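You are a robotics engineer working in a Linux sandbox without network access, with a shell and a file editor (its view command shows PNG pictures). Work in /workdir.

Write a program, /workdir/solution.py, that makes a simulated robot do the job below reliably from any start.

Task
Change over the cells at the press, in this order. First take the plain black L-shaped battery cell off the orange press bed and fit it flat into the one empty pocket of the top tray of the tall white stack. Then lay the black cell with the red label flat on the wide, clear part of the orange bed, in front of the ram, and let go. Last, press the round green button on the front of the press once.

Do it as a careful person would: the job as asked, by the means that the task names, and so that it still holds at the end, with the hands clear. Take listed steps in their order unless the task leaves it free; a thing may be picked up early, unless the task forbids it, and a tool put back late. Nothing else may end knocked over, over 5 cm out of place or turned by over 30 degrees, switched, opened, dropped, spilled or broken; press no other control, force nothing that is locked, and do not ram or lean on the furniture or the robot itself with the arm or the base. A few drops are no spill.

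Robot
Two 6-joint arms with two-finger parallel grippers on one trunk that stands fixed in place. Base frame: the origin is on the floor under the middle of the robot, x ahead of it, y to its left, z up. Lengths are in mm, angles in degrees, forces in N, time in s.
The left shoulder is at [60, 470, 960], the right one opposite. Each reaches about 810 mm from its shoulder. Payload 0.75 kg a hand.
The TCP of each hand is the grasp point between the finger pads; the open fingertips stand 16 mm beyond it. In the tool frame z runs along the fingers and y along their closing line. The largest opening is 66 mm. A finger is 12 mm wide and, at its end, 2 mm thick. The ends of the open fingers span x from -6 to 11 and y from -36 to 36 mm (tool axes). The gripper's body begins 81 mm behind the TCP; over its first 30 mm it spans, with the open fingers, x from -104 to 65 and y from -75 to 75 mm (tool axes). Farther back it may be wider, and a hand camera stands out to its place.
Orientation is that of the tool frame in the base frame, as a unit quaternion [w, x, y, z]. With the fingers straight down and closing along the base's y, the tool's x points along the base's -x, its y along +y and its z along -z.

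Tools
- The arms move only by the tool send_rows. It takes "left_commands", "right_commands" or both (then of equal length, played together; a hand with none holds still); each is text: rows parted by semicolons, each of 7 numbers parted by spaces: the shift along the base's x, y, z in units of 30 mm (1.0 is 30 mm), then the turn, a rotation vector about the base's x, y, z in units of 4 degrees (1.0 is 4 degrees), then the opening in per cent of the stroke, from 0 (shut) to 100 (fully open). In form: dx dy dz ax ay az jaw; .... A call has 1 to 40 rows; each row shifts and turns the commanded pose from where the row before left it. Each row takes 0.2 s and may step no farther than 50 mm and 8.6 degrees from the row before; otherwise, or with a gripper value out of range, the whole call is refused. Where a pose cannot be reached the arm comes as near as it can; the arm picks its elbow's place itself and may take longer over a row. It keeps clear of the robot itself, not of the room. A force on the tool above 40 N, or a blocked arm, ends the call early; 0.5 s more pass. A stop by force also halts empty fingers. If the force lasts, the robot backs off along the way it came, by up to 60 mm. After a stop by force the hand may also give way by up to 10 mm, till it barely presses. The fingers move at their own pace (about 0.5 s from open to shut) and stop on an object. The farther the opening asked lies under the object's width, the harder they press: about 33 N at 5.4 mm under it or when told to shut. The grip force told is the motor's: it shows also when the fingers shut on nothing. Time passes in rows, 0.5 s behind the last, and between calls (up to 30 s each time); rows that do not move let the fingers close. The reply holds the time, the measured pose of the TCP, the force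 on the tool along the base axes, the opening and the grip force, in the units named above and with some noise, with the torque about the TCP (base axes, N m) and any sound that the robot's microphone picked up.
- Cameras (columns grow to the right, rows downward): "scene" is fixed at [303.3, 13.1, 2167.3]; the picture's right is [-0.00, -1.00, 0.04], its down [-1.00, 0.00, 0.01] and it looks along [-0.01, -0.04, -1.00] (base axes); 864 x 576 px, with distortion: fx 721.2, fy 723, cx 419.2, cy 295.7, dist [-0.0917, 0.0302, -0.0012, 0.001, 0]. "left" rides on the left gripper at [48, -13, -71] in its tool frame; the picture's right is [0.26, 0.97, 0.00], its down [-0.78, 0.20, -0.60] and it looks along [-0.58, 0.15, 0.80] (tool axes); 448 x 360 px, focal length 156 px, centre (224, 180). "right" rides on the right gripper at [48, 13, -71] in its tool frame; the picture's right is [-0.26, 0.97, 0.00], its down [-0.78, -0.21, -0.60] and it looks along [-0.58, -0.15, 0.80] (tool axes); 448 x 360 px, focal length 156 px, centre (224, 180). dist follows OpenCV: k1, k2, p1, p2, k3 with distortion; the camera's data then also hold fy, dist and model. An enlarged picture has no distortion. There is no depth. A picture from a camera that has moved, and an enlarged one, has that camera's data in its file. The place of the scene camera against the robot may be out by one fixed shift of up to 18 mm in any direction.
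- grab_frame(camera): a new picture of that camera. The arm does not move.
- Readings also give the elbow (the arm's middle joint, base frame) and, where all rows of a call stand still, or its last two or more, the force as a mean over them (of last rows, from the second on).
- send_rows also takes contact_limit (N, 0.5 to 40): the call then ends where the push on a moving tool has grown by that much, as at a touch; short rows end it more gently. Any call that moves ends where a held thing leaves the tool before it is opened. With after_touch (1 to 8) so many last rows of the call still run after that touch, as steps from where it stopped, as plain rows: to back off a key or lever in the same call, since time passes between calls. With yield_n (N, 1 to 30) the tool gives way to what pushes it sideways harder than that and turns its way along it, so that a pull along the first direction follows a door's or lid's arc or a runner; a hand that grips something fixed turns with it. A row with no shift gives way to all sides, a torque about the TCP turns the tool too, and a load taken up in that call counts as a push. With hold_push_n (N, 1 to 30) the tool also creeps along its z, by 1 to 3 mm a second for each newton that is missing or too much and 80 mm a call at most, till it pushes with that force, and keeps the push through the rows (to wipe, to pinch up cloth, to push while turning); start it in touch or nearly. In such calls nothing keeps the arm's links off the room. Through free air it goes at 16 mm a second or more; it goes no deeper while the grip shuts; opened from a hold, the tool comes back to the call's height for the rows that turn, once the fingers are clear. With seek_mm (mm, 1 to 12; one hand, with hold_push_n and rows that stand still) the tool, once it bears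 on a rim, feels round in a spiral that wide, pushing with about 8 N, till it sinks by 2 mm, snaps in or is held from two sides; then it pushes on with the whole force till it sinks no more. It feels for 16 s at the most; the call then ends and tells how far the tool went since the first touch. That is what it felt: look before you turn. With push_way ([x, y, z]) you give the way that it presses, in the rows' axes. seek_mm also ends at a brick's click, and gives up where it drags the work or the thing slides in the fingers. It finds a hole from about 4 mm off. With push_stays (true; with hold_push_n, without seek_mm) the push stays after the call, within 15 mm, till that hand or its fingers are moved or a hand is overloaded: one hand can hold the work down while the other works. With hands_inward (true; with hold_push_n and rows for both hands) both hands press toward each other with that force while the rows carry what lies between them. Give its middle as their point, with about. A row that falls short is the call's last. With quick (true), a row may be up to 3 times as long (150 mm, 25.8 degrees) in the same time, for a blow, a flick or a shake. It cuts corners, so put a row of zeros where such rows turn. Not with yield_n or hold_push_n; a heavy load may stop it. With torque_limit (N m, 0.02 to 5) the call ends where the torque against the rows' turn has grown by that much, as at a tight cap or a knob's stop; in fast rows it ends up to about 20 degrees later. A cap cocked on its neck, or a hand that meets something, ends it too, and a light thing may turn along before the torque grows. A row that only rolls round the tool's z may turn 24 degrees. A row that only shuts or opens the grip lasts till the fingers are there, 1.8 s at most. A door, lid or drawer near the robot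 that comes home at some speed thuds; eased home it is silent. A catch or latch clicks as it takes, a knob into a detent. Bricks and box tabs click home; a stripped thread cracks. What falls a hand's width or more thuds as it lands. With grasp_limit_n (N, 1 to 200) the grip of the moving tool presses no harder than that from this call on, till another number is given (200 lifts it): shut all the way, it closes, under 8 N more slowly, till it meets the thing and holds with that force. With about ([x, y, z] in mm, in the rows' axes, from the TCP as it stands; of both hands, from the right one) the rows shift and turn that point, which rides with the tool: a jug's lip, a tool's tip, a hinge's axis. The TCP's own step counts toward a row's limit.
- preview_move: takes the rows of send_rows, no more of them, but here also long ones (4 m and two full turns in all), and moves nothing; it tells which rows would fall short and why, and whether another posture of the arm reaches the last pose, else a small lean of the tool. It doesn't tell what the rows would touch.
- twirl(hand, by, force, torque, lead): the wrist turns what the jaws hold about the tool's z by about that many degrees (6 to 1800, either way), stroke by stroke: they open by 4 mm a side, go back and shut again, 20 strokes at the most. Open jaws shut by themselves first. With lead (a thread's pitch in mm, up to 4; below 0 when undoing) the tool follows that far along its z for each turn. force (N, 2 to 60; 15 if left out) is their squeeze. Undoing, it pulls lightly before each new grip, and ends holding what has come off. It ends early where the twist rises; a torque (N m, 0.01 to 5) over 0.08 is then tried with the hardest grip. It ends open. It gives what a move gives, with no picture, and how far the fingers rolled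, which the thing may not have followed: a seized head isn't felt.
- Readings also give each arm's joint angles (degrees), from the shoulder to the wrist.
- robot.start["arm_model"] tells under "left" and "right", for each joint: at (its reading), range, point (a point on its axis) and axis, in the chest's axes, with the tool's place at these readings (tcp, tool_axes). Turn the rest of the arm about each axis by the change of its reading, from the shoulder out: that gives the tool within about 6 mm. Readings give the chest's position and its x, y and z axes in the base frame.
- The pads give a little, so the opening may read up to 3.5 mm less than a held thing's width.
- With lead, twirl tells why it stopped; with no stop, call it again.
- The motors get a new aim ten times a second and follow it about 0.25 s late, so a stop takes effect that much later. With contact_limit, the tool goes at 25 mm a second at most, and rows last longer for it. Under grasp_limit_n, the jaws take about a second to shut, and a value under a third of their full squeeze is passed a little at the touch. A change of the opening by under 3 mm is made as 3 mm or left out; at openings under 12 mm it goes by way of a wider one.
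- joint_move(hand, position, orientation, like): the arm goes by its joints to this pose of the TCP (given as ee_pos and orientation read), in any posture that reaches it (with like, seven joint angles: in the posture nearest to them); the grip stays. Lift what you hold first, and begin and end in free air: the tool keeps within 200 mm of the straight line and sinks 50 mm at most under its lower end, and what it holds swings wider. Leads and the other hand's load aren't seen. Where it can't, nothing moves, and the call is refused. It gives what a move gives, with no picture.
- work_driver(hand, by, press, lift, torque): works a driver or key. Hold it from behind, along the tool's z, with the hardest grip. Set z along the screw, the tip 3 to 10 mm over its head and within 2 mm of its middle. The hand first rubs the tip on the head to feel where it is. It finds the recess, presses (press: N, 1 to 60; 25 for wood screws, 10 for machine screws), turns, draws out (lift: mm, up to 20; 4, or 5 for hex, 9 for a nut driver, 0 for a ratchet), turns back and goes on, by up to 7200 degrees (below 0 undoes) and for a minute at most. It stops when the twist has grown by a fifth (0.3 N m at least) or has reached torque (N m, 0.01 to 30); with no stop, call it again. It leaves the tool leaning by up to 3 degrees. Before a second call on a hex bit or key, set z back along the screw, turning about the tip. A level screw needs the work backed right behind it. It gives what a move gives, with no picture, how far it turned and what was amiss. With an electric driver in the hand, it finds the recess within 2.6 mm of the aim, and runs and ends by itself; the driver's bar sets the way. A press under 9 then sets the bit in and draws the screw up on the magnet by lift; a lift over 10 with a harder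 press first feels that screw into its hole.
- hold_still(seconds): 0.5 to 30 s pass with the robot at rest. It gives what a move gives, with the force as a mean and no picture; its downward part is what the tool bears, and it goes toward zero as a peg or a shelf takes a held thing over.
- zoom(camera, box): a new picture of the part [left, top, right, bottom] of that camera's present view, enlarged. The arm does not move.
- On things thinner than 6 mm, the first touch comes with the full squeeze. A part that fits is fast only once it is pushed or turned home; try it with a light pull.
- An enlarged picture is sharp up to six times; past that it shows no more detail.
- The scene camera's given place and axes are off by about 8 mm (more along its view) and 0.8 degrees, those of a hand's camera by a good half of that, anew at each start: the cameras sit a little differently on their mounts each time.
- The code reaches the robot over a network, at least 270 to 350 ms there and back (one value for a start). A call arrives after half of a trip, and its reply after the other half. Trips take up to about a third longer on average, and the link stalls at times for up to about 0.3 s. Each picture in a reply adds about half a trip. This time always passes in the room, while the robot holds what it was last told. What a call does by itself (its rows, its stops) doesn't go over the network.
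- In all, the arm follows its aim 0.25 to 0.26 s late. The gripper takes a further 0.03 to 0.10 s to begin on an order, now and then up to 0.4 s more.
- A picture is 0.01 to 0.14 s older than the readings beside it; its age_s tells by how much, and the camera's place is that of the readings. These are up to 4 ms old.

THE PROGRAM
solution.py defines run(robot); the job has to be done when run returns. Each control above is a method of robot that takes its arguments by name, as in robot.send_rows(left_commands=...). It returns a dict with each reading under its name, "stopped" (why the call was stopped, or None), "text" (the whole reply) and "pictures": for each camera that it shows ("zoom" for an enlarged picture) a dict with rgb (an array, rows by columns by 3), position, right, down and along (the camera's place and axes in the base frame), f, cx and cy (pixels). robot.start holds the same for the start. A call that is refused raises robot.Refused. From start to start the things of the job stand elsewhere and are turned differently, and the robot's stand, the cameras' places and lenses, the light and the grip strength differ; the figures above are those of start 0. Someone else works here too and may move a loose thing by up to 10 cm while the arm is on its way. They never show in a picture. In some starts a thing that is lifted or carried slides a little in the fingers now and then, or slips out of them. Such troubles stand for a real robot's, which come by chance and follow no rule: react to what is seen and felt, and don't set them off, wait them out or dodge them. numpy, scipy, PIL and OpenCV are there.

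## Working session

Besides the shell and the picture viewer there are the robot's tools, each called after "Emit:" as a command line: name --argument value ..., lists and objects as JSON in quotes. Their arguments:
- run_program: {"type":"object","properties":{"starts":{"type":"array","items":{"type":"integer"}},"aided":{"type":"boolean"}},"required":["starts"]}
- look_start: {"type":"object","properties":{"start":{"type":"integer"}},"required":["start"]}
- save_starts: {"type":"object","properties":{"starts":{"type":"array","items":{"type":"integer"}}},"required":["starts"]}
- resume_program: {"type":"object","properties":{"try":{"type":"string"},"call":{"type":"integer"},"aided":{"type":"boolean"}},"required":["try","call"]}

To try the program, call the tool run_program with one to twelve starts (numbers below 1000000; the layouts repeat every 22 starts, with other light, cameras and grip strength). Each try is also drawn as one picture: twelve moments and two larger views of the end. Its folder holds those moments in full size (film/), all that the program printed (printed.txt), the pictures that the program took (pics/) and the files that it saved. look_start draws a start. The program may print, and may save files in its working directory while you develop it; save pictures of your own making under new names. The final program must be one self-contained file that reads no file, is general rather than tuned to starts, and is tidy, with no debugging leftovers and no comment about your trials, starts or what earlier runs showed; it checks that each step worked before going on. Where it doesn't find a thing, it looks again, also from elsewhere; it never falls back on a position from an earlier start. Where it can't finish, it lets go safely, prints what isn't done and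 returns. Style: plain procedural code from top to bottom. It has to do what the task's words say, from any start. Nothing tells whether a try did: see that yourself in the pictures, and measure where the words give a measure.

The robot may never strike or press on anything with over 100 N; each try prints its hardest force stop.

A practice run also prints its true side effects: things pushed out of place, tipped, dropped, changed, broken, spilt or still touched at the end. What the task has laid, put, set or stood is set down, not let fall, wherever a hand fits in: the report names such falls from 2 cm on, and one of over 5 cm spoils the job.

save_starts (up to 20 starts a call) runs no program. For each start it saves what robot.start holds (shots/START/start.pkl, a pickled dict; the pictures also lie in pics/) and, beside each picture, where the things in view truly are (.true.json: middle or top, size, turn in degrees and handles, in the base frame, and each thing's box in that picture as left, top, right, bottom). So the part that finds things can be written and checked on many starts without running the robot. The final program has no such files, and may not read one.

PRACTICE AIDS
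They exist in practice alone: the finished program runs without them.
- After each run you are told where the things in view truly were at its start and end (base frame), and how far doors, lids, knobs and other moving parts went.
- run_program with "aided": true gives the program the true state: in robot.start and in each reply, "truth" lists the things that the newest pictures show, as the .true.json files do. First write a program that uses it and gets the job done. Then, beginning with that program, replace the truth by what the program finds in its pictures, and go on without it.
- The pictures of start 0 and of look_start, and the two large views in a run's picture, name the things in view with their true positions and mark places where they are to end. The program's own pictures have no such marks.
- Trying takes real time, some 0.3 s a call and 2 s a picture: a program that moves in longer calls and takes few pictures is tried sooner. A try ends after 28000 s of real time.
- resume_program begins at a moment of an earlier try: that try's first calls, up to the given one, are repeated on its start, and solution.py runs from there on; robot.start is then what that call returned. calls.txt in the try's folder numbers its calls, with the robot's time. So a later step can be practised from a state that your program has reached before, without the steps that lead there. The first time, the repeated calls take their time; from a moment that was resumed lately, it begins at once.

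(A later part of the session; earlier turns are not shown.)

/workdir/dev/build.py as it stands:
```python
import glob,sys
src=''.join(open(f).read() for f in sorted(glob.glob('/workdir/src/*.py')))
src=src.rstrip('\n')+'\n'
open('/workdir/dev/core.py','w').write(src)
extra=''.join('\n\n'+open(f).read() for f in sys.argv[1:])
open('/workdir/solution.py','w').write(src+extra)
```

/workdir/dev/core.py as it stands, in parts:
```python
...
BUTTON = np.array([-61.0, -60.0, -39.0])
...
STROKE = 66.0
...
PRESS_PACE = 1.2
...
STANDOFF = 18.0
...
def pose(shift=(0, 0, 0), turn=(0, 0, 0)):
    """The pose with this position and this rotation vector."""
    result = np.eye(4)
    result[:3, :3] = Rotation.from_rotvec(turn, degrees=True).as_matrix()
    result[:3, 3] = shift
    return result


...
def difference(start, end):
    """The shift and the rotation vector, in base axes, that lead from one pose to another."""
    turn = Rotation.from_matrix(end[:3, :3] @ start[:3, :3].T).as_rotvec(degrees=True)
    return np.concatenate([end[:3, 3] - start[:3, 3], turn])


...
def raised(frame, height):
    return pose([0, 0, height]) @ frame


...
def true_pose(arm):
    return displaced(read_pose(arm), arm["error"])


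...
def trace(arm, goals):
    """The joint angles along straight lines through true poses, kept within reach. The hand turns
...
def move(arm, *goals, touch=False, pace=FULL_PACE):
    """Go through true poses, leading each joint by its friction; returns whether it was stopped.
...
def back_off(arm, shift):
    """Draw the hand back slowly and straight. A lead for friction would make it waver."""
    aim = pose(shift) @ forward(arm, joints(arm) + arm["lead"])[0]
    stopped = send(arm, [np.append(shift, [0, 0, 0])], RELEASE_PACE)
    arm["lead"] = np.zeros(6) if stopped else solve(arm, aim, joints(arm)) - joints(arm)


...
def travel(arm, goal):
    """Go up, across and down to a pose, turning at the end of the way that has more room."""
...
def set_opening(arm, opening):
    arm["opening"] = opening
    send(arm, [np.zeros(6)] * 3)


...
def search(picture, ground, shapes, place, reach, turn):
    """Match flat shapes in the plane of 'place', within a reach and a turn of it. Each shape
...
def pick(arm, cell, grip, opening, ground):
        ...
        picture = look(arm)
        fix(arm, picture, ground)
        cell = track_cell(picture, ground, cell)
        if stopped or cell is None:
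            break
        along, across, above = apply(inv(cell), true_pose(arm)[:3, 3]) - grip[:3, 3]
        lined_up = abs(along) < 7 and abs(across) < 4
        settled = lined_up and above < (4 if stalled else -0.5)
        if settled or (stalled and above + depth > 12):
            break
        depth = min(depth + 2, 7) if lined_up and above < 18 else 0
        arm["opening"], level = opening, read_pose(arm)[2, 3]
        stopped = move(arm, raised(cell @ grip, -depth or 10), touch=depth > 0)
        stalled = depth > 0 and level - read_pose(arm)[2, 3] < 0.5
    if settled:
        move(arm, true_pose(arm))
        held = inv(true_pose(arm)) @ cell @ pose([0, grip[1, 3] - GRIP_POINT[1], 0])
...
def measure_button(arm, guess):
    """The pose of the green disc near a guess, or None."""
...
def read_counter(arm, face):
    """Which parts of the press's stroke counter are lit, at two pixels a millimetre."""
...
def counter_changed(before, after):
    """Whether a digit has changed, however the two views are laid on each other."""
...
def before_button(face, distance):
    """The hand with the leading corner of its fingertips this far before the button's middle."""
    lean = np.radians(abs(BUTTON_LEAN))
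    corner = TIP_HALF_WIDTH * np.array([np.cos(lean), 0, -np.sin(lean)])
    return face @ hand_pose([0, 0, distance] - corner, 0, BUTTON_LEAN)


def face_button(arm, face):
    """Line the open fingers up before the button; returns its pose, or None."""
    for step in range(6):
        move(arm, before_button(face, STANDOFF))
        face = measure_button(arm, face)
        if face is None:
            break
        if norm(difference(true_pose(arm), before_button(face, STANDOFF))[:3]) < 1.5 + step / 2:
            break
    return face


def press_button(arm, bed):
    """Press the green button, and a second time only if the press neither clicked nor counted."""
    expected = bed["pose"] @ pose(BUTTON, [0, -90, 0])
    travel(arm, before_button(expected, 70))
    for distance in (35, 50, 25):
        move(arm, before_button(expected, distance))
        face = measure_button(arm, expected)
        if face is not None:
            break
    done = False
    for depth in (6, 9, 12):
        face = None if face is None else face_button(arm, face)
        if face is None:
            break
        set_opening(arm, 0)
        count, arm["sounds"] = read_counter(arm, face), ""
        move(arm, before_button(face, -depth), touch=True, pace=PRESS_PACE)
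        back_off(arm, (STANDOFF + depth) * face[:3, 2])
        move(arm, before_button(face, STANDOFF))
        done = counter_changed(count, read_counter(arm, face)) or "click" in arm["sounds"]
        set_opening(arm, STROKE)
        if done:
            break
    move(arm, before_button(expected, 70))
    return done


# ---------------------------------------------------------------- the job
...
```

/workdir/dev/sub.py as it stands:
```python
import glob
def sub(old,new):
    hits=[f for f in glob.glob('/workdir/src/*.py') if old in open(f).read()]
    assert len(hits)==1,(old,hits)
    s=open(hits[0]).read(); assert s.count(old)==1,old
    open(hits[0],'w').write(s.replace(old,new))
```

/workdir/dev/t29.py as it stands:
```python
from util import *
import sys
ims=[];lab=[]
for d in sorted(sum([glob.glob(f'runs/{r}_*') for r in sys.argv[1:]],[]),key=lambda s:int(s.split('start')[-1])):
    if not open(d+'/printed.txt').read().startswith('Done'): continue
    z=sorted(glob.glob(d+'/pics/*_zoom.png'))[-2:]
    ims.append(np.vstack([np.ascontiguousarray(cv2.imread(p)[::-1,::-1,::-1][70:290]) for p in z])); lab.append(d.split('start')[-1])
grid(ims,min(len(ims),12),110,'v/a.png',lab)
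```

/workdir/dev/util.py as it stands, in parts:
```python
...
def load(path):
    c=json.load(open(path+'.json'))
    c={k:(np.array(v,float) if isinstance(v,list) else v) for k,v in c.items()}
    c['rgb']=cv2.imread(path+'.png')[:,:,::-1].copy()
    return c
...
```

```bash
cd /workdir; python3 - <<'EOF'
import glob,re,numpy as np
np.set_printoptions(precision=1,suppress=True,linewidth=200)
rows=[]
for p in sorted(glob.glob('runs/0[3-6]*/trace.txt')):
    if int(p[5:8])<36: continue
    L=open(p).read().split('\n'); state=None; seq=[]
    for l in L:
        if 'plan_grip' in l: state='pick'; seq=[]
        elif 'SLIDE' in l: state=None
        elif state and re.search(r'move@\d+ [lr]T',l):
            m=re.search(r'miss \[(.*?)\]',l); seq.append(float(m.group(1).split()[2]))
        elif state and ' pick ' in l:
            rows.append((p[5:-10],l.split()[-1],seq)); state=None
first=np.array([r[2][0] for r in rows if r[2] and r[1]=='True'])
print(len(first),np.percentile(first,[0,5,50,95,99,100]))
for r in rows:
    if r[2] and (max(np.array(r[2])-np.minimum(2*np.arange(1,len(r[2])+1),7))>3.5 or r[1]!='True'): print(r)
EOF
```

```text
59 [0.4 1.3 2.1 3.5 5.6 8. ]
('040_start62', 'False', [-0.6])
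('040_start64', 'False', [2.3, 4.0])
('040_start67', 'False', [2.0, 4.2])
('040_start73', 'True', [8.0, 4.3, 6.2])
('055_start92', 'False', [10.4, 12.7, 15.0, 15.6, 16.0])
```

```bash
cd /workdir; cat > solution.py <<'EOF'
import numpy as np, re
from scipy.spatial.transform import Rotation as R
def run(robot):
    s = robot.start
    p = np.array(s['right_ee_pos']); q = R.from_quat(np.roll(s['right_orientation'], -1))
    out = []
    for y, yaw in ((-60, 0), (-75, 4), (-45, -4)):
      for lean in (21, 28):
        line = []
        for x in (274, 280, 286, 292, 298):
            goal = R.from_rotvec([0, 0, yaw], degrees=True) * R.from_rotvec([0, 90 + lean, 0], degrees=True)
            turn = (goal * q.inv()).as_rotvec(degrees=True)
            rows = [[0, 0, 100 / 30, 0, 0, 0], [(x - p[0]) / 30, (y - p[1]) / 30, (900 - p[2] - 100) / 30, *(turn / 4)]] + [[0, 0, -4 / 30, 0, 0, 0]] * 38
            r = robot.preview_move(right_commands=';'.join(' '.join('%.4f' % v for v in row) + ' 100' for row in rows))
            m = re.search(r'row (\d+)', r['text'])
            line.append('%d:%s' % (x, (900 - 4 * (int(m.group(1)) - 2)) if m else '-') + ('b' if 'body' in r['text'] else ''))
        out.append('y %d lean %d ' % (y, lean) + ' '.join(line))
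    print('\n'.join(out))
EOF
python3 - <<'EOF'
import glob,pickle,numpy as np,json
np.set_printoptions(precision=1,suppress=True,linewidth=200)
# read pose of the hand camera at the last counter picture, over plain runs
A=[]
for d in sorted(glob.glob('/workdir/runs/0[2-6]*_start*')):
    try:
        if not open(d+'/printed.txt').read().startswith('Done'): continue
    except: continue
    z=sorted(glob.glob(d+'/pics/*_zoom.json'))
    if len(z)<3: continue
    j=json.load(open(z[-2])); A.append([*j['position'],np.degrees(np.arcsin(j['along'][2]))])
A=np.array(A); print(len(A)); print(np.percentile(A,[0,3,50,97,100],axis=0))
EOF
```

```text
88
[[ 187.5 -111.6  820.2    3.3]
 [ 230.8 -109.3  822.9    3.8]
 [ 250.8  -52.2  833.8    6.8]
 [ 263.5  -25.4  843.2   11.6]
 [ 267.1  -23.9  844.9   12.3]]
```

Emit:
resume_program --try "064_start104" --call 68 --aided true

```text
start 104: the program ran to its end; ended at 186 s after 30 calls; force stops 0; side effects: none; picture: runs/069_start104/film.png
truly, at the start (base frame, mm): battery cell middle [421.0, 62.0, 877.0], turned -7.0 degrees; top tray middle right pocket top [429.0, 251.0, 860.0], turned -89.0 degrees; red-flagged battery cell middle [390.0, -290.0, 762.0], turned -90.0 degrees; orange press bed top [425.0, 48.0, 875.0], turned -90.0 degrees; green press button middle [368.0, -60.0, 836.0], slid to -0.0 (shut 0.0, open 3.0); cell tabs middle [368.0, 219.0, 863.0], turned to 12.7 degrees (shut 0.0, open 20.0); cell tabs middle [456.0, 95.0, 878.0], turned to 18.0 degrees (shut 0.0, open 20.0); battery cell middle [330.0, 249.0, 862.0], turned -89.0 degrees; press ram middle [529.0, 0.0, 931.0], slid to 0.0 (shut 0.0, open 10.0); cell tray middle [426.0, 313.0, 861.0], turned -89.0 degrees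; cell tabs middle [364.0, 343.0, 863.0], turned to 17.4 degrees (shut 0.0, open 20.0); cell tray middle [426.0, 313.0, 852.0], turned -89.0 degrees; battery cell middle [528.0, 253.0, 862.0], turned -89.0 degrees; cell tray middle [426.0, 313.0, 842.0], turned -89.0 degrees; battery cell middle [327.0, 372.0, 862.0], turned -89.0 degrees; cell tray middle [426.0, 313.0, 833.0], turned -89.0 degrees
truly, at the end (base frame, mm): battery cell middle [427.0, 252.0, 862.0], turned -89.0 degrees; top tray middle right pocket top [429.0, 251.0, 860.0], turned -89.0 degrees; red-flagged battery cell middle [424.0, 49.0, 877.0], turned -90.0 degrees; orange press bed top [425.0, 48.0, 875.0], turned -90.0 degrees; green press button middle [368.0, -60.0, 836.0], slid to -0.0 (shut 0.0, open 3.0); press power switch middle [348.0, -70.0, 789.0], turned to 22.0 degrees (shut -22.0, open 22.0); counter reset button middle [371.0, -8.0, 836.0], slid to -0.0 (shut 0.0, open 2.0); cell tabs middle [462.0, 18.0, 876.0], turned to -0.3 degrees (shut 0.0, open 20.0); press ram middle [529.0, 0.0, 931.0], slid to 0.0 (shut 0.0, open 10.0); battery cell middle [326.0, 373.0, 862.0], turned -89.0 degrees; battery cell middle [425.0, 375.0, 862.0], turned -89.0 degrees; cell tabs middle [364.0, 343.0, 863.0], turned to 17.4 degrees (shut 0.0, open 20.0); cell tabs middle [367.0, 220.0, 863.0], turned to 12.7 degrees (shut 0.0, open 20.0); battery cell middle [329.0, 250.0, 862.0], turned -89.0 degrees; cell tabs middle [463.0, 345.0, 863.0], turned to 17.4 degrees (shut 0.0, open 20.0); cell tray middle [426.0, 313.0, 861.0], turned -89.0 degrees
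truly, parts that move: green press button slides from 0 (shut) to 3 (open) mm: -0 at the start, -0 to -0 on the way, -0 at the end; cell tabs turns from 0 (shut) to 20 (open) degrees: 12.7 at the start, 12.7 to 12.7 on the way, 12.7 at the end; cell tabs turns from 0 (shut) to 20 (open) degrees: 18 at the start, 18 to 18 on the way, 18 at the end; press ram slides from 0 (shut) to 10 (open) mm: 0 at the start, 0 to 0 on the way, 0 at the end; cell tabs turns from 0 (shut) to 20 (open) degrees: 17.4 at the start, 17.4 to 17.4 on the way, 17.4 at the end; press power switch turns from -22 (shut) to 22 (open) degrees: 22 at the start, 22 to 22 on the way, 22 at the end; cell tabs turns from 0 (shut) to 20 (open) degrees: -0.3 at the start, -0.3 to -0.3 on the way, -0.3 at the end; cell tabs turns from 0 (shut) to 20 (open) degrees: 17.4 at the start, 17.4 to 17.4 on the way, 17.4 at the end
y -60 lean 21 274:856b 280:844b 286:812b 292:812b 298:812b
y -60 lean 28 274:844b 280:840b 286:796b 292:796b 298:796b
y -75 lean 21 274:856b 280:844b 286:812b 292:812b 298:812b
y -75 lean 28 274:844b 280:844b 286:796b 292:796b 298:796b
y -45 lean 21 274:856b 280:844b 286:812b 292:812b 298:812b
y -45 lean 28 274:844b 280:836b 286:796b 292:796b 298:796b
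```

```bash
cd /workdir; python3 - <<'EOF'
import sys; sys.path.insert(0,'dev')
from sub import sub
s=open('src/60_button.py').read()
i=s.index('def face_button')
s=s[:i]+'''def face_button(arm, face):
    """Line the open fingers up before the button near a guess; returns its pose, or None."""
    for step in range(7):
        face = measure_button(arm, face)
        if face is None:
            break
        if norm(difference(true_pose(arm), before_button(face, STANDOFF))[:3]) < 1 + step / 2:
            return face
        move(arm, before_button(face, STANDOFF))
    return None


def push_button(arm, face, depth):
    """Push with the shut fingertips and draw back; returns whether the press clicked or counted."""
    set_opening(arm, 0)
    count, arm["sounds"] = read_counter(arm, face), ""
    move(arm, before_button(face, -depth), touch=True, pace=PRESS_PACE)
    back_off(arm, (STANDOFF + depth) * face[:3, 2])
    move(arm, before_button(face, STANDOFF))
    answered = counter_changed(count, read_counter(arm, face)) or "click" in arm["sounds"]
    set_opening(arm, STROKE)
    return answered


def press_button(arm, bed):
    """Press the green button, and come again only if that failed. The hand comes down close
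    before it, since farther back the wrist would meet the robot's own trunk."""
    expected = bed["pose"] @ pose(BUTTON, [0, -90, 0])
    for distance, depth in ((40, 6), (32, 8), (46, 10), (36, 12)):
        travel(arm, before_button(expected, distance))
        face = face_button(arm, expected)
        done = face is not None and push_button(arm, face, depth)
        move(arm, raised(before_button(expected, 46), 50))
        if done:
            return True
    return False


'''
open('src/60_button.py','w').write(s)
sub('if settled or (stalled and above + depth > 12):','if settled or (depth and above + depth > 12):')
EOF
python3 dev/build.py dev/wrap.py; diff dev/final_064.py dev/core.py
```

```text
830c830
<         if settled or (stalled and above + depth > 12):
---
>         if settled or (depth and above + depth > 12):
976,978c976,977
<     """Line the open fingers up before the button; returns its pose, or None."""
<     for step in range(6):
<         move(arm, before_button(face, STANDOFF))
---
>     """Line the open fingers up before the button near a guess; returns its pose, or None."""
>     for step in range(7):
982,984c981,996
<         if norm(difference(true_pose(arm), before_button(face, STANDOFF))[:3]) < 1.5 + step / 2:
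<             break
<     return face
---
>         if norm(difference(true_pose(arm), before_button(face, STANDOFF))[:3]) < 1 + step / 2:
>             return face
>         move(arm, before_button(face, STANDOFF))
>     return None
> 
> 
> def push_button(arm, face, depth):
>     """Push with the shut fingertips and draw back; returns whether the press clicked or counted."""
>     set_opening(arm, 0)
>     count, arm["sounds"] = read_counter(arm, face), ""
>     move(arm, before_button(face, -depth), touch=True, pace=PRESS_PACE)
>     back_off(arm, (STANDOFF + depth) * face[:3, 2])
>     move(arm, before_button(face, STANDOFF))
>     answered = counter_changed(count, read_counter(arm, face)) or "click" in arm["sounds"]
>     set_opening(arm, STROKE)
>     return answered
988c1000,1001
<     """Press the green button, and a second time only if the press neither clicked nor counted."""
---
>     """Press the green button, and come again only if that failed. The hand comes down close
>     before it, since farther back the wrist would meet the robot's own trunk."""
990,1007c1003,1007
<     travel(arm, before_button(expected, 70))
<     for distance in (35, 50, 25):
<         move(arm, before_button(expected, distance))
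<         face = measure_button(arm, expected)
<         if face is not None:
<             break
<     done = False
<     for depth in (6, 9, 12):
<         face = None if face is None else face_button(arm, face)
<         if face is None:
<             break
<         set_opening(arm, 0)
<         count, arm["sounds"] = read_counter(arm, face), ""
<         move(arm, before_button(face, -depth), touch=True, pace=PRESS_PACE)
<         back_off(arm, (STANDOFF + depth) * face[:3, 2])
<         move(arm, before_button(face, STANDOFF))
<         done = counter_changed(count, read_counter(arm, face)) or "click" in arm["sounds"]
<         set_opening(arm, STROKE)
---
>     for distance, depth in ((40, 6), (32, 8), (46, 10), (36, 12)):
>         travel(arm, before_button(expected, distance))
>         face = face_button(arm, expected)
>         done = face is not None and push_button(arm, face, depth)
>         move(arm, raised(before_button(expected, 46), 50))
1009,1011c1009,1010
<             break
<     move(arm, before_button(expected, 70))
<     return done
---
>             return True
>     return False
```

Emit:
run_program --starts '[104,106,97]' --aided true

```text
start 104: the program ran to its end; ended at 221 s after 86 calls; force stops 0; side effects: none; picture: runs/070_start104/film.png
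truly, at the start (base frame, mm): battery cell middle [421.0, 62.0, 877.0], turned -7.0 degrees; top tray middle right pocket top [429.0, 251.0, 860.0], turned -89.0 degrees; red-flagged battery cell middle [390.0, -290.0, 762.0], turned -90.0 degrees; orange press bed top [425.0, 48.0, 875.0], turned -90.0 degrees; green press button middle [368.0, -60.0, 836.0], slid to -0.0 (shut 0.0, open 3.0); cell tabs middle [368.0, 219.0, 863.0], turned to 12.7 degrees (shut 0.0, open 20.0); cell tabs middle [456.0, 95.0, 878.0], turned to 18.0 degrees (shut 0.0, open 20.0); battery cell middle [330.0, 249.0, 862.0], turned -89.0 degrees; press ram middle [529.0, 0.0, 931.0], slid to 0.0 (shut 0.0, open 10.0); cell tray middle [426.0, 313.0, 861.0], turned -89.0 degrees; cell tabs middle [364.0, 343.0, 863.0], turned to 17.4 degrees (shut 0.0, open 20.0); cell tray middle [426.0, 313.0, 852.0], turned -89.0 degrees; battery cell middle [528.0, 253.0, 862.0], turned -89.0 degrees; cell tray middle [426.0, 313.0, 842.0], turned -89.0 degrees; battery cell middle [327.0, 372.0, 862.0], turned -89.0 degrees; cell tray middle [426.0, 313.0, 833.0], turned -89.0 degrees
truly, at the end (base frame, mm): battery cell middle [429.0, 250.0, 862.0], turned -89.0 degrees; top tray middle right pocket top [430.0, 250.0, 860.0], turned -88.0 degrees; red-flagged battery cell middle [426.0, 50.0, 877.0], turned -90.0 degrees; orange press bed top [425.0, 48.0, 875.0], turned -90.0 degrees; green press button middle [368.0, -60.0, 836.0], slid to -0.0 (shut 0.0, open 3.0); battery cell middle [328.0, 371.0, 862.0], turned -88.0 degrees; battery cell middle [427.0, 374.0, 862.0], turned -88.0 degrees; cell tabs middle [366.0, 342.0, 863.0], turned to 17.3 degrees (shut 0.0, open 20.0); cell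 tabs middle [465.0, 344.0, 863.0], turned to 17.3 degrees (shut 0.0, open 20.0); cell tray middle [427.0, 312.0, 861.0], turned -88.0 degrees; battery cell middle [526.0, 377.0, 862.0], turned -88.0 degrees; cell tray middle [427.0, 312.0, 852.0], turned -88.0 degrees; cell tray middle [426.0, 312.0, 842.0], turned -89.0 degrees; cell tray middle [426.0, 312.0, 833.0], turned -89.0 degrees; digital caliper middle [393.0, -390.0, 763.0], turned -167.0 degrees; cell tray middle [426.0, 313.0, 823.0], turned -89.0 degrees
truly, parts that move: green press button slides from 0 (shut) to 3 (open) mm: -0 at the start, -0 to 3 on the way, -0 at the end; cell tabs turns from 0 (shut) to 20 (open) degrees: 12.7 at the start, 12.7 to 12.7 on the way, 12.7 at the end; cell tabs turns from 0 (shut) to 20 (open) degrees: 18 at the start, 18 to 18 on the way, 18 at the end; press ram slides from 0 (shut) to 10 (open) mm: 0 at the start, 0 to 0 on the way, 0 at the end; cell tabs turns from 0 (shut) to 20 (open) degrees: 17.4 at the start, 17.4 to 17.4 on the way, 17.4 at the end; cell tabs turns from 0 (shut) to 20 (open) degrees: 17.4 at the start, 17.4 to 17.4 on the way, 17.4 at the end; press power switch turns from -22 (shut) to 22 (open) degrees: 22 at the start, 22 to 22 on the way, 22 at the end; cell tabs turns from 0 (shut) to 20 (open) degrees: 16.5 at the start, 16.5 to 16.5 on the way, 16.5 at the end
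Done.

start 106: the program ran to its end; ended at 222 s after 86 calls; force stops 0; side effects: none; picture: runs/070_start106/film.png
truly, at the start (base frame, mm): battery cell middle [410.0, 39.0, 877.0], turned -115.0 degrees; red-flagged battery cell middle [390.0, -290.0, 762.0], turned -90.0 degrees; orange press bed top [425.0, 48.0, 875.0], turned -90.0 degrees; green press button middle [368.0, -60.0, 836.0], slid to -0.0 (shut 0.0, open 3.0); cell tabs middle [368.0, 219.0, 863.0], turned to 12.7 degrees (shut 0.0, open 20.0); battery cell middle [330.0, 249.0, 862.0], turned -89.0 degrees; cell tabs middle [431.0, -5.0, 878.0], turned to 18.0 degrees (shut 0.0, open 20.0); press ram middle [529.0, 0.0, 931.0], slid to 0.0 (shut 0.0, open 10.0); press power switch middle [348.0, -70.0, 789.0], turned to 22.0 degrees (shut -22.0, open 22.0); cell tray middle [426.0, 313.0, 861.0], turned -89.0 degrees; cell tabs middle [364.0, 343.0, 863.0], turned to 17.4 degrees (shut 0.0, open 20.0); cell tray middle [426.0, 313.0, 852.0], turned -89.0 degrees; battery cell middle [528.0, 253.0, 862.0], turned -89.0 degrees; cell tray middle [426.0, 313.0, 842.0], turned -89.0 degrees; battery cell middle [327.0, 372.0, 862.0], turned -89.0 degrees; cell tray middle [426.0, 313.0, 833.0], turned -89.0 degrees
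truly, at the end (base frame, mm): battery cell middle [429.0, 251.0, 862.0], turned -89.0 degrees; top tray middle right pocket top [431.0, 251.0, 860.0], turned -89.0 degrees; red-flagged battery cell middle [425.0, 45.0, 877.0], turned -90.0 degrees; orange press bed top [425.0, 48.0, 875.0], turned -90.0 degrees; green press button middle [368.0, -60.0, 836.0], slid to -0.0 (shut 0.0, open 3.0); battery cell middle [327.0, 372.0, 862.0], turned -89.0 degrees; battery cell middle [427.0, 375.0, 862.0], turned -88.0 degrees; cell tabs middle [365.0, 343.0, 863.0], turned to 17.4 degrees (shut 0.0, open 20.0); cell tabs middle [465.0, 345.0, 863.0], turned to 17.4 degrees (shut 0.0, open 20.0); cell tray middle [428.0, 312.0, 861.0], turned -89.0 degrees; battery cell middle [526.0, 376.0, 862.0], turned -89.0 degrees; cell tray middle [428.0, 312.0, 852.0], turned -88.0 degrees; cell tray middle [427.0, 313.0, 842.0], turned -88.0 degrees; cell tray middle [426.0, 313.0, 833.0], turned -89.0 degrees; cell tray middle [426.0, 313.0, 823.0], turned -89.0 degrees; digital caliper middle [393.0, -390.0, 763.0], turned -167.0 degrees
truly, parts that move: green press button slides from 0 (shut) to 3 (open) mm: -0 at the start, -0 to 3 on the way, -0 at the end; cell tabs turns from 0 (shut) to 20 (open) degrees: 12.7 at the start, 12.7 to 12.7 on the way, 12.7 at the end; cell tabs turns from 0 (shut) to 20 (open) degrees: 18 at the start, 18 to 18 on the way, 18 at the end; press ram slides from 0 (shut) to 10 (open) mm: 0 at the start, 0 to 0 on the way, 0 at the end; press power switch turns from -22 (shut) to 22 (open) degrees: 22 at the start, 22 to 22 on the way, 22 at the end; cell tabs turns from 0 (shut) to 20 (open) degrees: 17.4 at the start, 17.4 to 17.4 on the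 way, 17.4 at the end; cell tabs turns from 0 (shut) to 20 (open) degrees: -0 at the start, -0 to -0 on the way, -0 at the end; cell tabs turns from 0 (shut) to 20 (open) degrees: 17.4 at the start, 17.4 to 17.4 on the way, 17.4 at the end
Done.

start 97: the program ran to its end; ended at 269 s after 114 calls; force stops 0; side effects: none; picture: runs/070_start97/film.png
truly, at the start (base frame, mm): battery cell middle [447.0, 58.0, 877.0], turned -135.0 degrees; top tray middle right pocket top [429.0, 251.0, 860.0], turned -89.0 degrees; red-flagged battery cell middle [390.0, -290.0, 762.0], turned -90.0 degrees; orange press bed top [425.0, 48.0, 875.0], turned -90.0 degrees; green press button middle [368.0, -60.0, 836.0], slid to -0.0 (shut 0.0, open 3.0); battery cell middle [330.0, 249.0, 862.0], turned -89.0 degrees; cell tabs middle [368.0, 219.0, 863.0], turned to 12.7 degrees (shut 0.0, open 20.0); cell tabs middle [451.0, 10.0, 878.0], turned to 18.0 degrees (shut 0.0, open 20.0); press ram middle [529.0, 0.0, 931.0], slid to 0.0 (shut 0.0, open 10.0); cell tabs middle [364.0, 343.0, 863.0], turned to 17.4 degrees (shut 0.0, open 20.0); battery cell middle [327.0, 373.0, 862.0], turned -88.0 degrees; cell tray middle [426.0, 313.0, 861.0], turned -89.0 degrees; cell tray middle [426.0, 313.0, 852.0], turned -89.0 degrees; press power switch middle [348.0, -70.0, 789.0], turned to 22.0 degrees (shut -22.0, open 22.0); cell tray middle [426.0, 313.0, 842.0], turned -89.0 degrees; cell tray middle [426.0, 313.0, 833.0], turned -89.0 degrees
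truly, at the end (base frame, mm): battery cell middle [431.0, 251.0, 862.0], turned -88.0 degrees; top tray middle right pocket top [432.0, 250.0, 860.0], turned -88.0 degrees; red-flagged battery cell middle [425.0, 48.0, 877.0], turned -90.0 degrees; orange press bed top [425.0, 48.0, 875.0], turned -90.0 degrees; green press button middle [368.0, -60.0, 836.0], slid to -0.0 (shut 0.0, open 3.0); battery cell middle [329.0, 371.0, 862.0], turned -89.0 degrees; battery cell middle [428.0, 374.0, 862.0], turned -88.0 degrees; cell tabs middle [367.0, 342.0, 863.0], turned to 17.2 degrees (shut 0.0, open 20.0); cell tabs middle [466.0, 345.0, 863.0], turned to 17.2 degrees (shut 0.0, open 20.0); cell tray middle [430.0, 312.0, 861.0], turned -88.0 degrees; battery cell middle [527.0, 377.0, 862.0], turned -88.0 degrees; cell tray middle [429.0, 312.0, 852.0], turned -88.0 degrees; cell tray middle [428.0, 312.0, 842.0], turned -88.0 degrees; cell tray middle [427.0, 312.0, 833.0], turned -89.0 degrees; digital caliper middle [393.0, -389.0, 763.0], turned -167.0 degrees; cell tray middle [426.0, 313.0, 823.0], turned -89.0 degrees
truly, parts that move: green press button slides from 0 (shut) to 3 (open) mm: -0 at the start, -0 to 3 on the way, -0 at the end; cell tabs turns from 0 (shut) to 20 (open) degrees: 12.7 at the start, 12.7 to 12.7 on the way, 12.7 at the end; cell tabs turns from 0 (shut) to 20 (open) degrees: 18 at the start, 18 to 18 on the way, 18 at the end; press ram slides from 0 (shut) to 10 (open) mm: 0 at the start, 0 to 0 on the way, 0 at the end; cell tabs turns from 0 (shut) to 20 (open) degrees: 17.4 at the start, 17.3 to 17.4 on the way, 17.3 at the end; press power switch turns from -22 (shut) to 22 (open) degrees: 22 at the start, 22 to 22 on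 the way, 22 at the end; cell tabs turns from 0 (shut) to 20 (open) degrees: 17.4 at the start, 17.3 to 17.4 on the way, 17.3 at the end; caliper power key slides from 0 (shut) to 1 (open) mm: -0 at the start, -0 to -0 on the way, -0 at the end
Done.
```

```bash
cd /workdir; for s in 104 106 97; do tail -16 runs/070_start$s/trace.txt | cut -c1-170; echo; done; python3 dev/t29.py 070
```

```text
 72 move@183 r [331.7 -66. 831.7 -0. -50.6 -0. ] miss [-1. -1.6 7.8 0.2 -2.2 0.1] w 66.0 e101 F [ -1. -10. 5.]
 73 measure_button [-10.7 10. 12.5] 1.00/45
 74 move@185 r [341.2 -56. 821. 0. -50.6 -0. ] miss [ 0.6 -1.9 -1.9 0. -0. 0. ] w 66.0 e97 F [ -3. -15. 6.]
 75 measure_button [ 1.2 -1.2 -2.5] 1.00/45
 76 move@188 r [343.7 -57.2 822.2 0. -50.6 -0. ] miss [-0.5 1.2 -0.5 -0.3 -0.1 0.1] w 66.0 e97 F [-1. -4. -7.]
 77 measure_button [ 0.3 -0.1 -0.5] 1.00/45
 78 set_opening@190 0 0.0 21.1
 SOUND 80 heard: click
 80 move@198 rT [368.2 -57.3 822.5 0. -50.6 -0. ] miss [-6.6 0.1 0.3 -0.1 -0.1 0.3] w 0.0 e96 F [-11. -13. 7.]
 82 move@207 r [344.2 -57.3 822.5 0. -50.6 -0. ] miss [-0.9 -0.8 0.5 -0.3 -0.2 -0. ] w 0.0 e97 F [ 4. 13. -9.]
 83 counter_changed True 1157 1115
 84 set_opening@209 66.0 65.7 0.0
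 85 move@212 r [325.7 -66. 881.7 -0. -50.6 -0. ] miss [-1.7 1.5 0.8 0. -0.1 0.3] w 65.7 e100 F [ 4. 16. -7.]
 85 press_button True
 86 move@221 r [ 330. -540. 1060. -0. -0. -0.] miss [ 2. 2.9 3.6 2. 0.8 -0.9] w 65.7 e105 F [-11. 1. -10.]
cpu 7.196539636000001

 72 move@184 r [322.7 -57. 831.7 -0. -50.6 -0. ] miss [-1.9 -2.6 10.8 -0.1 -2.4 0.4] w 65.7 e106 F [ -3. -12. 6.]
 73 measure_button [-13.5 -12.1 2.9] 1.00/45
 74 move@187 r [341.8 -69.1 818.2 -0. -50.6 0. ] miss [ 0.6 -1.3 -1.4 -0. 0.2 -0.1] w 65.7 e107 F [-0. 2. 4.]
 75 measure_button [ 0.7 2.2 -1. ] 1.00/45
 76 move@189 r [342.9 -66.9 818.9 -0. -50.6 0. ] miss [-0.2 1. 0.2 0.3 0. 0.1] w 65.7 e106 F [ -1. -14. 5.]
 77 measure_button [-0.1 -0.3 -0. ] 1.00/45
 78 set_opening@192 0 0.0 25.7
 SOUND 80 heard: click
 80 move@198 rT [366.9 -67.3 818.9 -0. -50.6 0. ] miss [-4.8 1.1 -1.1 0.3 -0.1 0.5] w 0.0 e106 F [-12. -14. 9.]
 82 move@207 r [342.9 -67.3 818.9 -0. -50.6 0. ] miss [-0.7 -1. -3.2 0.1 -0.2 0.4] w 0.0 e107 F [ 4. 10. -10.]
 83 counter_changed True 1134 1118
 84 set_opening@210 66.0 66.0 0.1
 85 move@213 r [316.7 -57. 881.7 -0. -50.6 -0. ] miss [ 1. 2.8 0.9 0.1 -0.2 0.1] w 66.0 e105 F [ 2. 1. -10.]
 85 press_button True
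 86 move@222 r [ 330. -540. 1060. -0. -0. -0.] miss [ 2. 1.7 5.8 2.5 0.6 -0.9] w 66.0 e98 F [-11. 2. -9.]
cpu 7.340431598

100 move@230 r [338.4 -73.6 819.4 -0. -50.6 0. ] miss [-0.1 1.9 0.3 0.3 0.2 0.1] w 65.9 e104 F [ -2. -13. 6.]
101 measure_button [ 0.4 -0.2 0. ] 1.00/45
102 move@232 r [338.4 -73.8 819.8 -0. -50.6 0. ] miss [ 1. -1.9 -1.7 -0.3 0.2 -0.1] w 65.9 e104 F [ 1. 12. -10.]
103 measure_button [ 0.1 -0.1 -0.1] 1.00/45
104 move@235 r [338.5 -73.9 819.9 -0. -50.6 0. ] miss [ 0.8 1.2 0.9 0.1 -0. -0.1] w 65.9 e104 F [ 1. -2. -8.]
105 measure_button [-0.1 -0.2 0.1] 1.00/45
106 set_opening@237 0 0.0 22.7
 SOUND 108 heard: click
108 move@245 rT [362.3 -74.1 819.8 0. -50.6 -0. ] miss [-5. 1. -1.9 0.2 -0. 0.3] w 0.0 e103 F [-12. -15. 9.]
110 move@255 r [338.3 -74.1 819.8 0. -50.6 -0. ] miss [-0.8 -1. -3.9 -0.2 0.1 0.3] w 0.0 e105 F [ 5. 12. -10.]
111 counter_changed True 1203 1155
112 set_opening@257 66.0 65.5 0.1
113 move@260 r [313.7 -66. 881.7 -0. -50.6 -0. ] miss [ 0.4 2.8 0.2 0.3 0. -0.1] w 65.5 e103 F [ 1. -0. -9.]
113 press_button True
114 move@268 r [ 330. -540. 1060. -0. -0. -0.] miss [ 1.9 2.5 5.9 2. 0.5 -0.9] w 65.5 e99 F [-12. 2. -9.]
cpu 8.462631731
```

View /workdir/v/a.png

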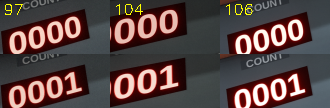

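```bash
cd /workdir; python3 dev/build.py; cp solution.py dev/final_071.py; rm -rf src_071; cp -r src src_071; awk 'length>110' solution.py | wc -l
```

```text
0
```

Emit:
run_program --starts '[108,109,110,111,112,113,114,115,116,117,118,119]'

```text
start 108: the program ran to its end; ended at 223 s after 90 calls; force stops 0; side effects: none; picture: runs/071_start108/film.png
truly, at the start (base frame, mm): battery cell middle [417.0, 61.0, 877.0], turned 35.0 degrees; top tray middle right pocket top [429.0, 251.0, 860.0], turned -89.0 degrees; red-flagged battery cell middle [390.0, -290.0, 762.0], turned -90.0 degrees; orange press bed top [425.0, 48.0, 875.0], turned -90.0 degrees; green press button middle [368.0, -60.0, 836.0], slid to -0.0 (shut 0.0, open 3.0); cell tabs middle [421.0, 109.0, 878.0], turned to 18.0 degrees (shut 0.0, open 20.0); cell tabs middle [368.0, 219.0, 863.0], turned to 12.7 degrees (shut 0.0, open 20.0); battery cell middle [330.0, 249.0, 862.0], turned -89.0 degrees; press ram middle [529.0, 0.0, 931.0], slid to 0.0 (shut 0.0, open 10.0); cell tray middle [426.0, 313.0, 861.0], turned -89.0 degrees; cell tabs middle [364.0, 343.0, 863.0], turned to 17.4 degrees (shut 0.0, open 20.0); cell tray middle [426.0, 313.0, 852.0], turned -89.0 degrees; battery cell middle [528.0, 253.0, 862.0], turned -89.0 degrees; cell tray middle [426.0, 313.0, 842.0], turned -89.0 degrees; cell tray middle [426.0, 313.0, 833.0], turned -89.0 degrees; battery cell middle [327.0, 372.0, 862.0], turned -89.0 degrees
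truly, at the end (base frame, mm): battery cell middle [429.0, 250.0, 862.0], turned -89.0 degrees; top tray middle right pocket top [431.0, 250.0, 860.0], turned -89.0 degrees; red-flagged battery cell middle [427.0, 48.0, 877.0], turned -90.0 degrees; orange press bed top [425.0, 48.0, 875.0], turned -90.0 degrees; green press button middle [368.0, -60.0, 836.0], slid to -0.0 (shut 0.0, open 3.0); battery cell middle [328.0, 372.0, 862.0], turned -89.0 degrees; battery cell middle [427.0, 374.0, 862.0], turned -89.0 degrees; cell tabs middle [366.0, 342.0, 863.0], turned to 17.3 degrees (shut 0.0, open 20.0); cell tabs middle [465.0, 344.0, 863.0], turned to 17.3 degrees (shut 0.0, open 20.0); cell tray middle [428.0, 312.0, 861.0], turned -89.0 degrees; battery cell middle [526.0, 376.0, 862.0], turned -89.0 degrees; cell tray middle [428.0, 312.0, 852.0], turned -88.0 degrees; digital caliper middle [393.0, -390.0, 763.0], turned -167.0 degrees; cell tray middle [427.0, 313.0, 842.0], turned -88.0 degrees; cell tray middle [426.0, 312.0, 833.0], turned -89.0 degrees; caliper thumb wheel middle [439.0, -384.0, 766.0], turned to 38.2 degrees (shut 0.0, open 360.0)
truly, parts that move: green press button slides from 0 (shut) to 3 (open) mm: -0 at the start, -0 to 3 on the way, -0 at the end; cell tabs turns from 0 (shut) to 20 (open) degrees: 18 at the start, 18 to 18 on the way, 18 at the end; cell tabs turns from 0 (shut) to 20 (open) degrees: 12.7 at the start, 12.7 to 12.7 on the way, 12.7 at the end; press ram slides from 0 (shut) to 10 (open) mm: 0 at the start, 0 to 0 on the way, 0 at the end; cell tabs turns from 0 (shut) to 20 (open) degrees: 17.4 at the start, 17.4 to 17.4 on the way, 17.4 at the end; press power switch turns from -22 (shut) to 22 (open) degrees: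 22 at the start, 22 to 22 on the way, 22 at the end; cell tabs turns from 0 (shut) to 20 (open) degrees: 17.4 at the start, 17.4 to 17.4 on the way, 17.4 at the end; caliper power key slides from 0 (shut) to 1 (open) mm: -0 at the start, -0 to -0 on the way, -0 at the end
Done.

start 109: the program ran to its end; ended at 215 s after 84 calls; force stops 0; side effects: none; picture: runs/071_start109/film.png
truly, at the start (base frame, mm): battery cell middle [431.0, 41.0, 877.0], turned -159.0 degrees; top tray middle right pocket top [429.0, 251.0, 860.0], turned -89.0 degrees; red-flagged battery cell middle [390.0, -290.0, 762.0], turned -90.0 degrees; orange press bed top [425.0, 48.0, 875.0], turned -90.0 degrees; green press button middle [368.0, -60.0, 836.0], slid to -0.0 (shut 0.0, open 3.0); cell tabs middle [368.0, 219.0, 863.0], turned to 12.7 degrees (shut 0.0, open 20.0); battery cell middle [330.0, 249.0, 862.0], turned -89.0 degrees; cell tabs middle [416.0, -5.0, 878.0], turned to 18.0 degrees (shut 0.0, open 20.0); press ram middle [529.0, 0.0, 931.0], slid to 0.0 (shut 0.0, open 10.0); press power switch middle [348.0, -70.0, 789.0], turned to 22.0 degrees (shut -22.0, open 22.0); cell tabs middle [364.0, 343.0, 863.0], turned to 17.4 degrees (shut 0.0, open 20.0); cell tray middle [426.0, 313.0, 861.0], turned -89.0 degrees; battery cell middle [327.0, 372.0, 862.0], turned -89.0 degrees; cell tray middle [426.0, 313.0, 852.0], turned -89.0 degrees; cell tray middle [426.0, 313.0, 842.0], turned -89.0 degrees; battery cell middle [528.0, 253.0, 862.0], turned -89.0 degrees
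truly, at the end (base frame, mm): battery cell middle [428.0, 252.0, 862.0], turned -89.0 degrees; top tray middle right pocket top [430.0, 251.0, 860.0], turned -89.0 degrees; red-flagged battery cell middle [425.0, 48.0, 877.0], turned -90.0 degrees; orange press bed top [425.0, 48.0, 875.0], turned -90.0 degrees; green press button middle [368.0, -60.0, 836.0], slid to -0.0 (shut 0.0, open 3.0); battery cell middle [328.0, 373.0, 862.0], turned -89.0 degrees; battery cell middle [427.0, 375.0, 862.0], turned -89.0 degrees; cell tabs middle [365.0, 343.0, 863.0], turned to 17.4 degrees (shut 0.0, open 20.0); cell tabs middle [464.0, 345.0, 863.0], turned to 17.4 degrees (shut 0.0, open 20.0); digital caliper middle [393.0, -390.0, 763.0], turned -167.0 degrees; battery cell middle [526.0, 377.0, 862.0], turned -89.0 degrees; cell tray middle [428.0, 313.0, 861.0], turned -89.0 degrees; caliper thumb wheel middle [439.0, -384.0, 766.0], turned to 38.2 degrees (shut 0.0, open 360.0); cell tray middle [428.0, 313.0, 852.0], turned -88.0 degrees; cell tray middle [427.0, 313.0, 842.0], turned -88.0 degrees; caliper slider middle [483.0, -386.0, 769.0], slid to 4.0 (shut 0.0, open 190.0)
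truly, parts that move: green press button slides from 0 (shut) to 3 (open) mm: -0 at the start, -0 to 3 on the way, -0 at the end; cell tabs turns from 0 (shut) to 20 (open) degrees: 12.7 at the start, 12.7 to 12.7 on the way, 12.7 at the end; cell tabs turns from 0 (shut) to 20 (open) degrees: 18 at the start, 18 to 18 on the way, 18 at the end; press ram slides from 0 (shut) to 10 (open) mm: 0 at the start, 0 to 0 on the way, 0 at the end; press power switch turns from -22 (shut) to 22 (open) degrees: 22 at the start, 22 to 22 on the way, 22 at the end; cell tabs turns from 0 (shut) to 20 (open) degrees: 17.4 at the start, 17.4 to 17.4 on the way, 17.4 at the end; cell tabs turns from 0 (shut) to 20 (open) degrees: 17.4 at the start, 17.4 to 17.4 on the way, 17.4 at the end; caliper thumb wheel turns from 0 (shut) to 360 (open) degrees: 38.2 at the start, 38.2 to 38.2 on the way, 38.2 at the end
Done.

start 110: the program ran to its end; ended at 202 s after 79 calls; force stops 0; side effects: none; picture: runs/071_start110/film.png
truly, at the start (base frame, mm): battery cell middle [430.0, 11.0, 877.0], turned -44.0 degrees; top tray middle right pocket top [429.0, 201.0, 860.0], turned -89.0 degrees; red-flagged battery cell middle [390.0, -340.0, 762.0], turned -90.0 degrees; orange press bed top [425.0, -2.0, 875.0], turned -90.0 degrees; green press button middle [368.0, -110.0, 836.0], slid to -0.0 (shut 0.0, open 3.0); press power switch middle [348.0, -120.0, 789.0], turned to 22.0 degrees (shut -22.0, open 22.0); press ram middle [529.0, -50.0, 931.0], slid to 0.0 (shut 0.0, open 10.0); battery cell middle [330.0, 199.0, 862.0], turned -89.0 degrees; cell tabs middle [368.0, 169.0, 863.0], turned to 12.7 degrees (shut 0.0, open 20.0); cell tabs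 middle [478.0, 16.0, 878.0], turned to 18.0 degrees (shut 0.0, open 20.0); cell tabs middle [364.0, 293.0, 863.0], turned to 17.4 degrees (shut 0.0, open 20.0); cell tray middle [426.0, 263.0, 861.0], turned -89.0 degrees; battery cell middle [327.0, 322.0, 862.0], turned -89.0 degrees; cell tray middle [426.0, 263.0, 852.0], turned -89.0 degrees; cell tray middle [426.0, 263.0, 842.0], turned -89.0 degrees; battery cell middle [528.0, 203.0, 862.0], turned -89.0 degrees
truly, at the end (base frame, mm): battery cell middle [427.0, 201.0, 862.0], turned -89.0 degrees; top tray middle right pocket top [429.0, 202.0, 860.0], turned -89.0 degrees; red-flagged battery cell middle [424.0, -3.0, 877.0], turned -90.0 degrees; orange press bed top [425.0, -2.0, 875.0], turned -90.0 degrees; green press button middle [368.0, -110.0, 836.0], slid to -0.0 (shut 0.0, open 3.0); battery cell middle [326.0, 323.0, 862.0], turned -89.0 degrees; digital caliper middle [393.0, -440.0, 763.0], turned -167.0 degrees; battery cell middle [425.0, 326.0, 862.0], turned -88.0 degrees; caliper power key middle [460.0, -451.0, 775.0], slid to -0.0 (shut 0.0, open 1.0); caliper zero key middle [457.0, -438.0, 775.0], slid to -0.0 (shut 0.0, open 1.0); cell tabs middle [363.0, 294.0, 863.0], turned to 17.4 degrees (shut 0.0, open 20.0); caliper thumb wheel middle [439.0, -434.0, 766.0], turned to 38.2 degrees (shut 0.0, open 360.0); caliper slider middle [483.0, -436.0, 769.0], slid to 4.0 (shut 0.0, open 190.0); cell tabs middle [462.0, 296.0, 863.0], turned to 17.4 degrees (shut 0.0, open 20.0); battery cell middle [524.0, 328.0, 862.0], turned -89.0 degrees; cell tray middle [426.0, 264.0, 861.0], turned -89.0 degrees
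truly, parts that move: green press button slides from 0 (shut) to 3 (open) mm: -0 at the start, -0 to 3 on the way, -0 at the end; press power switch turns from -22 (shut) to 22 (open) degrees: 22 at the start, 22 to 22 on the way, 22 at the end; press ram slides from 0 (shut) to 10 (open) mm: 0 at the start, 0 to 0 on the way, 0 at the end; cell tabs turns from 0 (shut) to 20 (open) degrees: 12.7 at the start, 12.7 to 12.7 on the way, 12.7 at the end; cell tabs turns from 0 (shut) to 20 (open) degrees: 18 at the start, 18 to 18 on the way, 18 at the end; cell tabs turns from 0 (shut) to 20 (open) degrees: 17.4 at the start, 17.4 to 17.4 on the way, 17.4 at the end; cell tabs turns from 0 (shut) to 20 (open) degrees: 17.4 at the start, 17.4 to 17.4 on the way, 17.4 at the end; cell tabs turns from 0 (shut) to 20 (open) degrees: -0 at the start, -0 to -0 on the way, -0 at the end
Done.

start 111: the program ran to its end; ended at 325 s after 142 calls; force stops 0; side effects: none; picture: runs/071_start111/film.png
truly, at the start (base frame, mm): battery cell middle [433.0, 13.0, 877.0], turned -1.0 degrees; top tray middle right pocket top [429.0, 201.0, 860.0], turned -89.0 degrees; red-flagged battery cell middle [390.0, -340.0, 762.0], turned -90.0 degrees; orange press bed top [425.0, -2.0, 875.0], turned -90.0 degrees; green press button middle [368.0, -110.0, 836.0], slid to -0.0 (shut 0.0, open 3.0); press ram middle [529.0, -50.0, 931.0], slid to 0.0 (shut 0.0, open 10.0); battery cell middle [330.0, 199.0, 862.0], turned -89.0 degrees; cell tabs middle [368.0, 169.0, 863.0], turned to 12.7 degrees (shut 0.0, open 20.0); press power switch middle [348.0, -120.0, 789.0], turned to 22.0 degrees (shut -22.0, open 22.0); cell tabs middle [464.0, 50.0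, 878.0], turned to 18.0 degrees (shut 0.0, open 20.0); cell tabs middle [427.0, -371.0, 762.0], turned to -0.0 degrees (shut 0.0, open 20.0); cell tabs middle [364.0, 293.0, 863.0], turned to 17.4 degrees (shut 0.0, open 20.0); battery cell middle [327.0, 322.0, 862.0], turned -89.0 degrees; cell tray middle [426.0, 263.0, 861.0], turned -89.0 degrees; cell tray middle [426.0, 263.0, 852.0], turned -89.0 degrees; cell tray middle [426.0, 263.0, 842.0], turned -89.0 degrees
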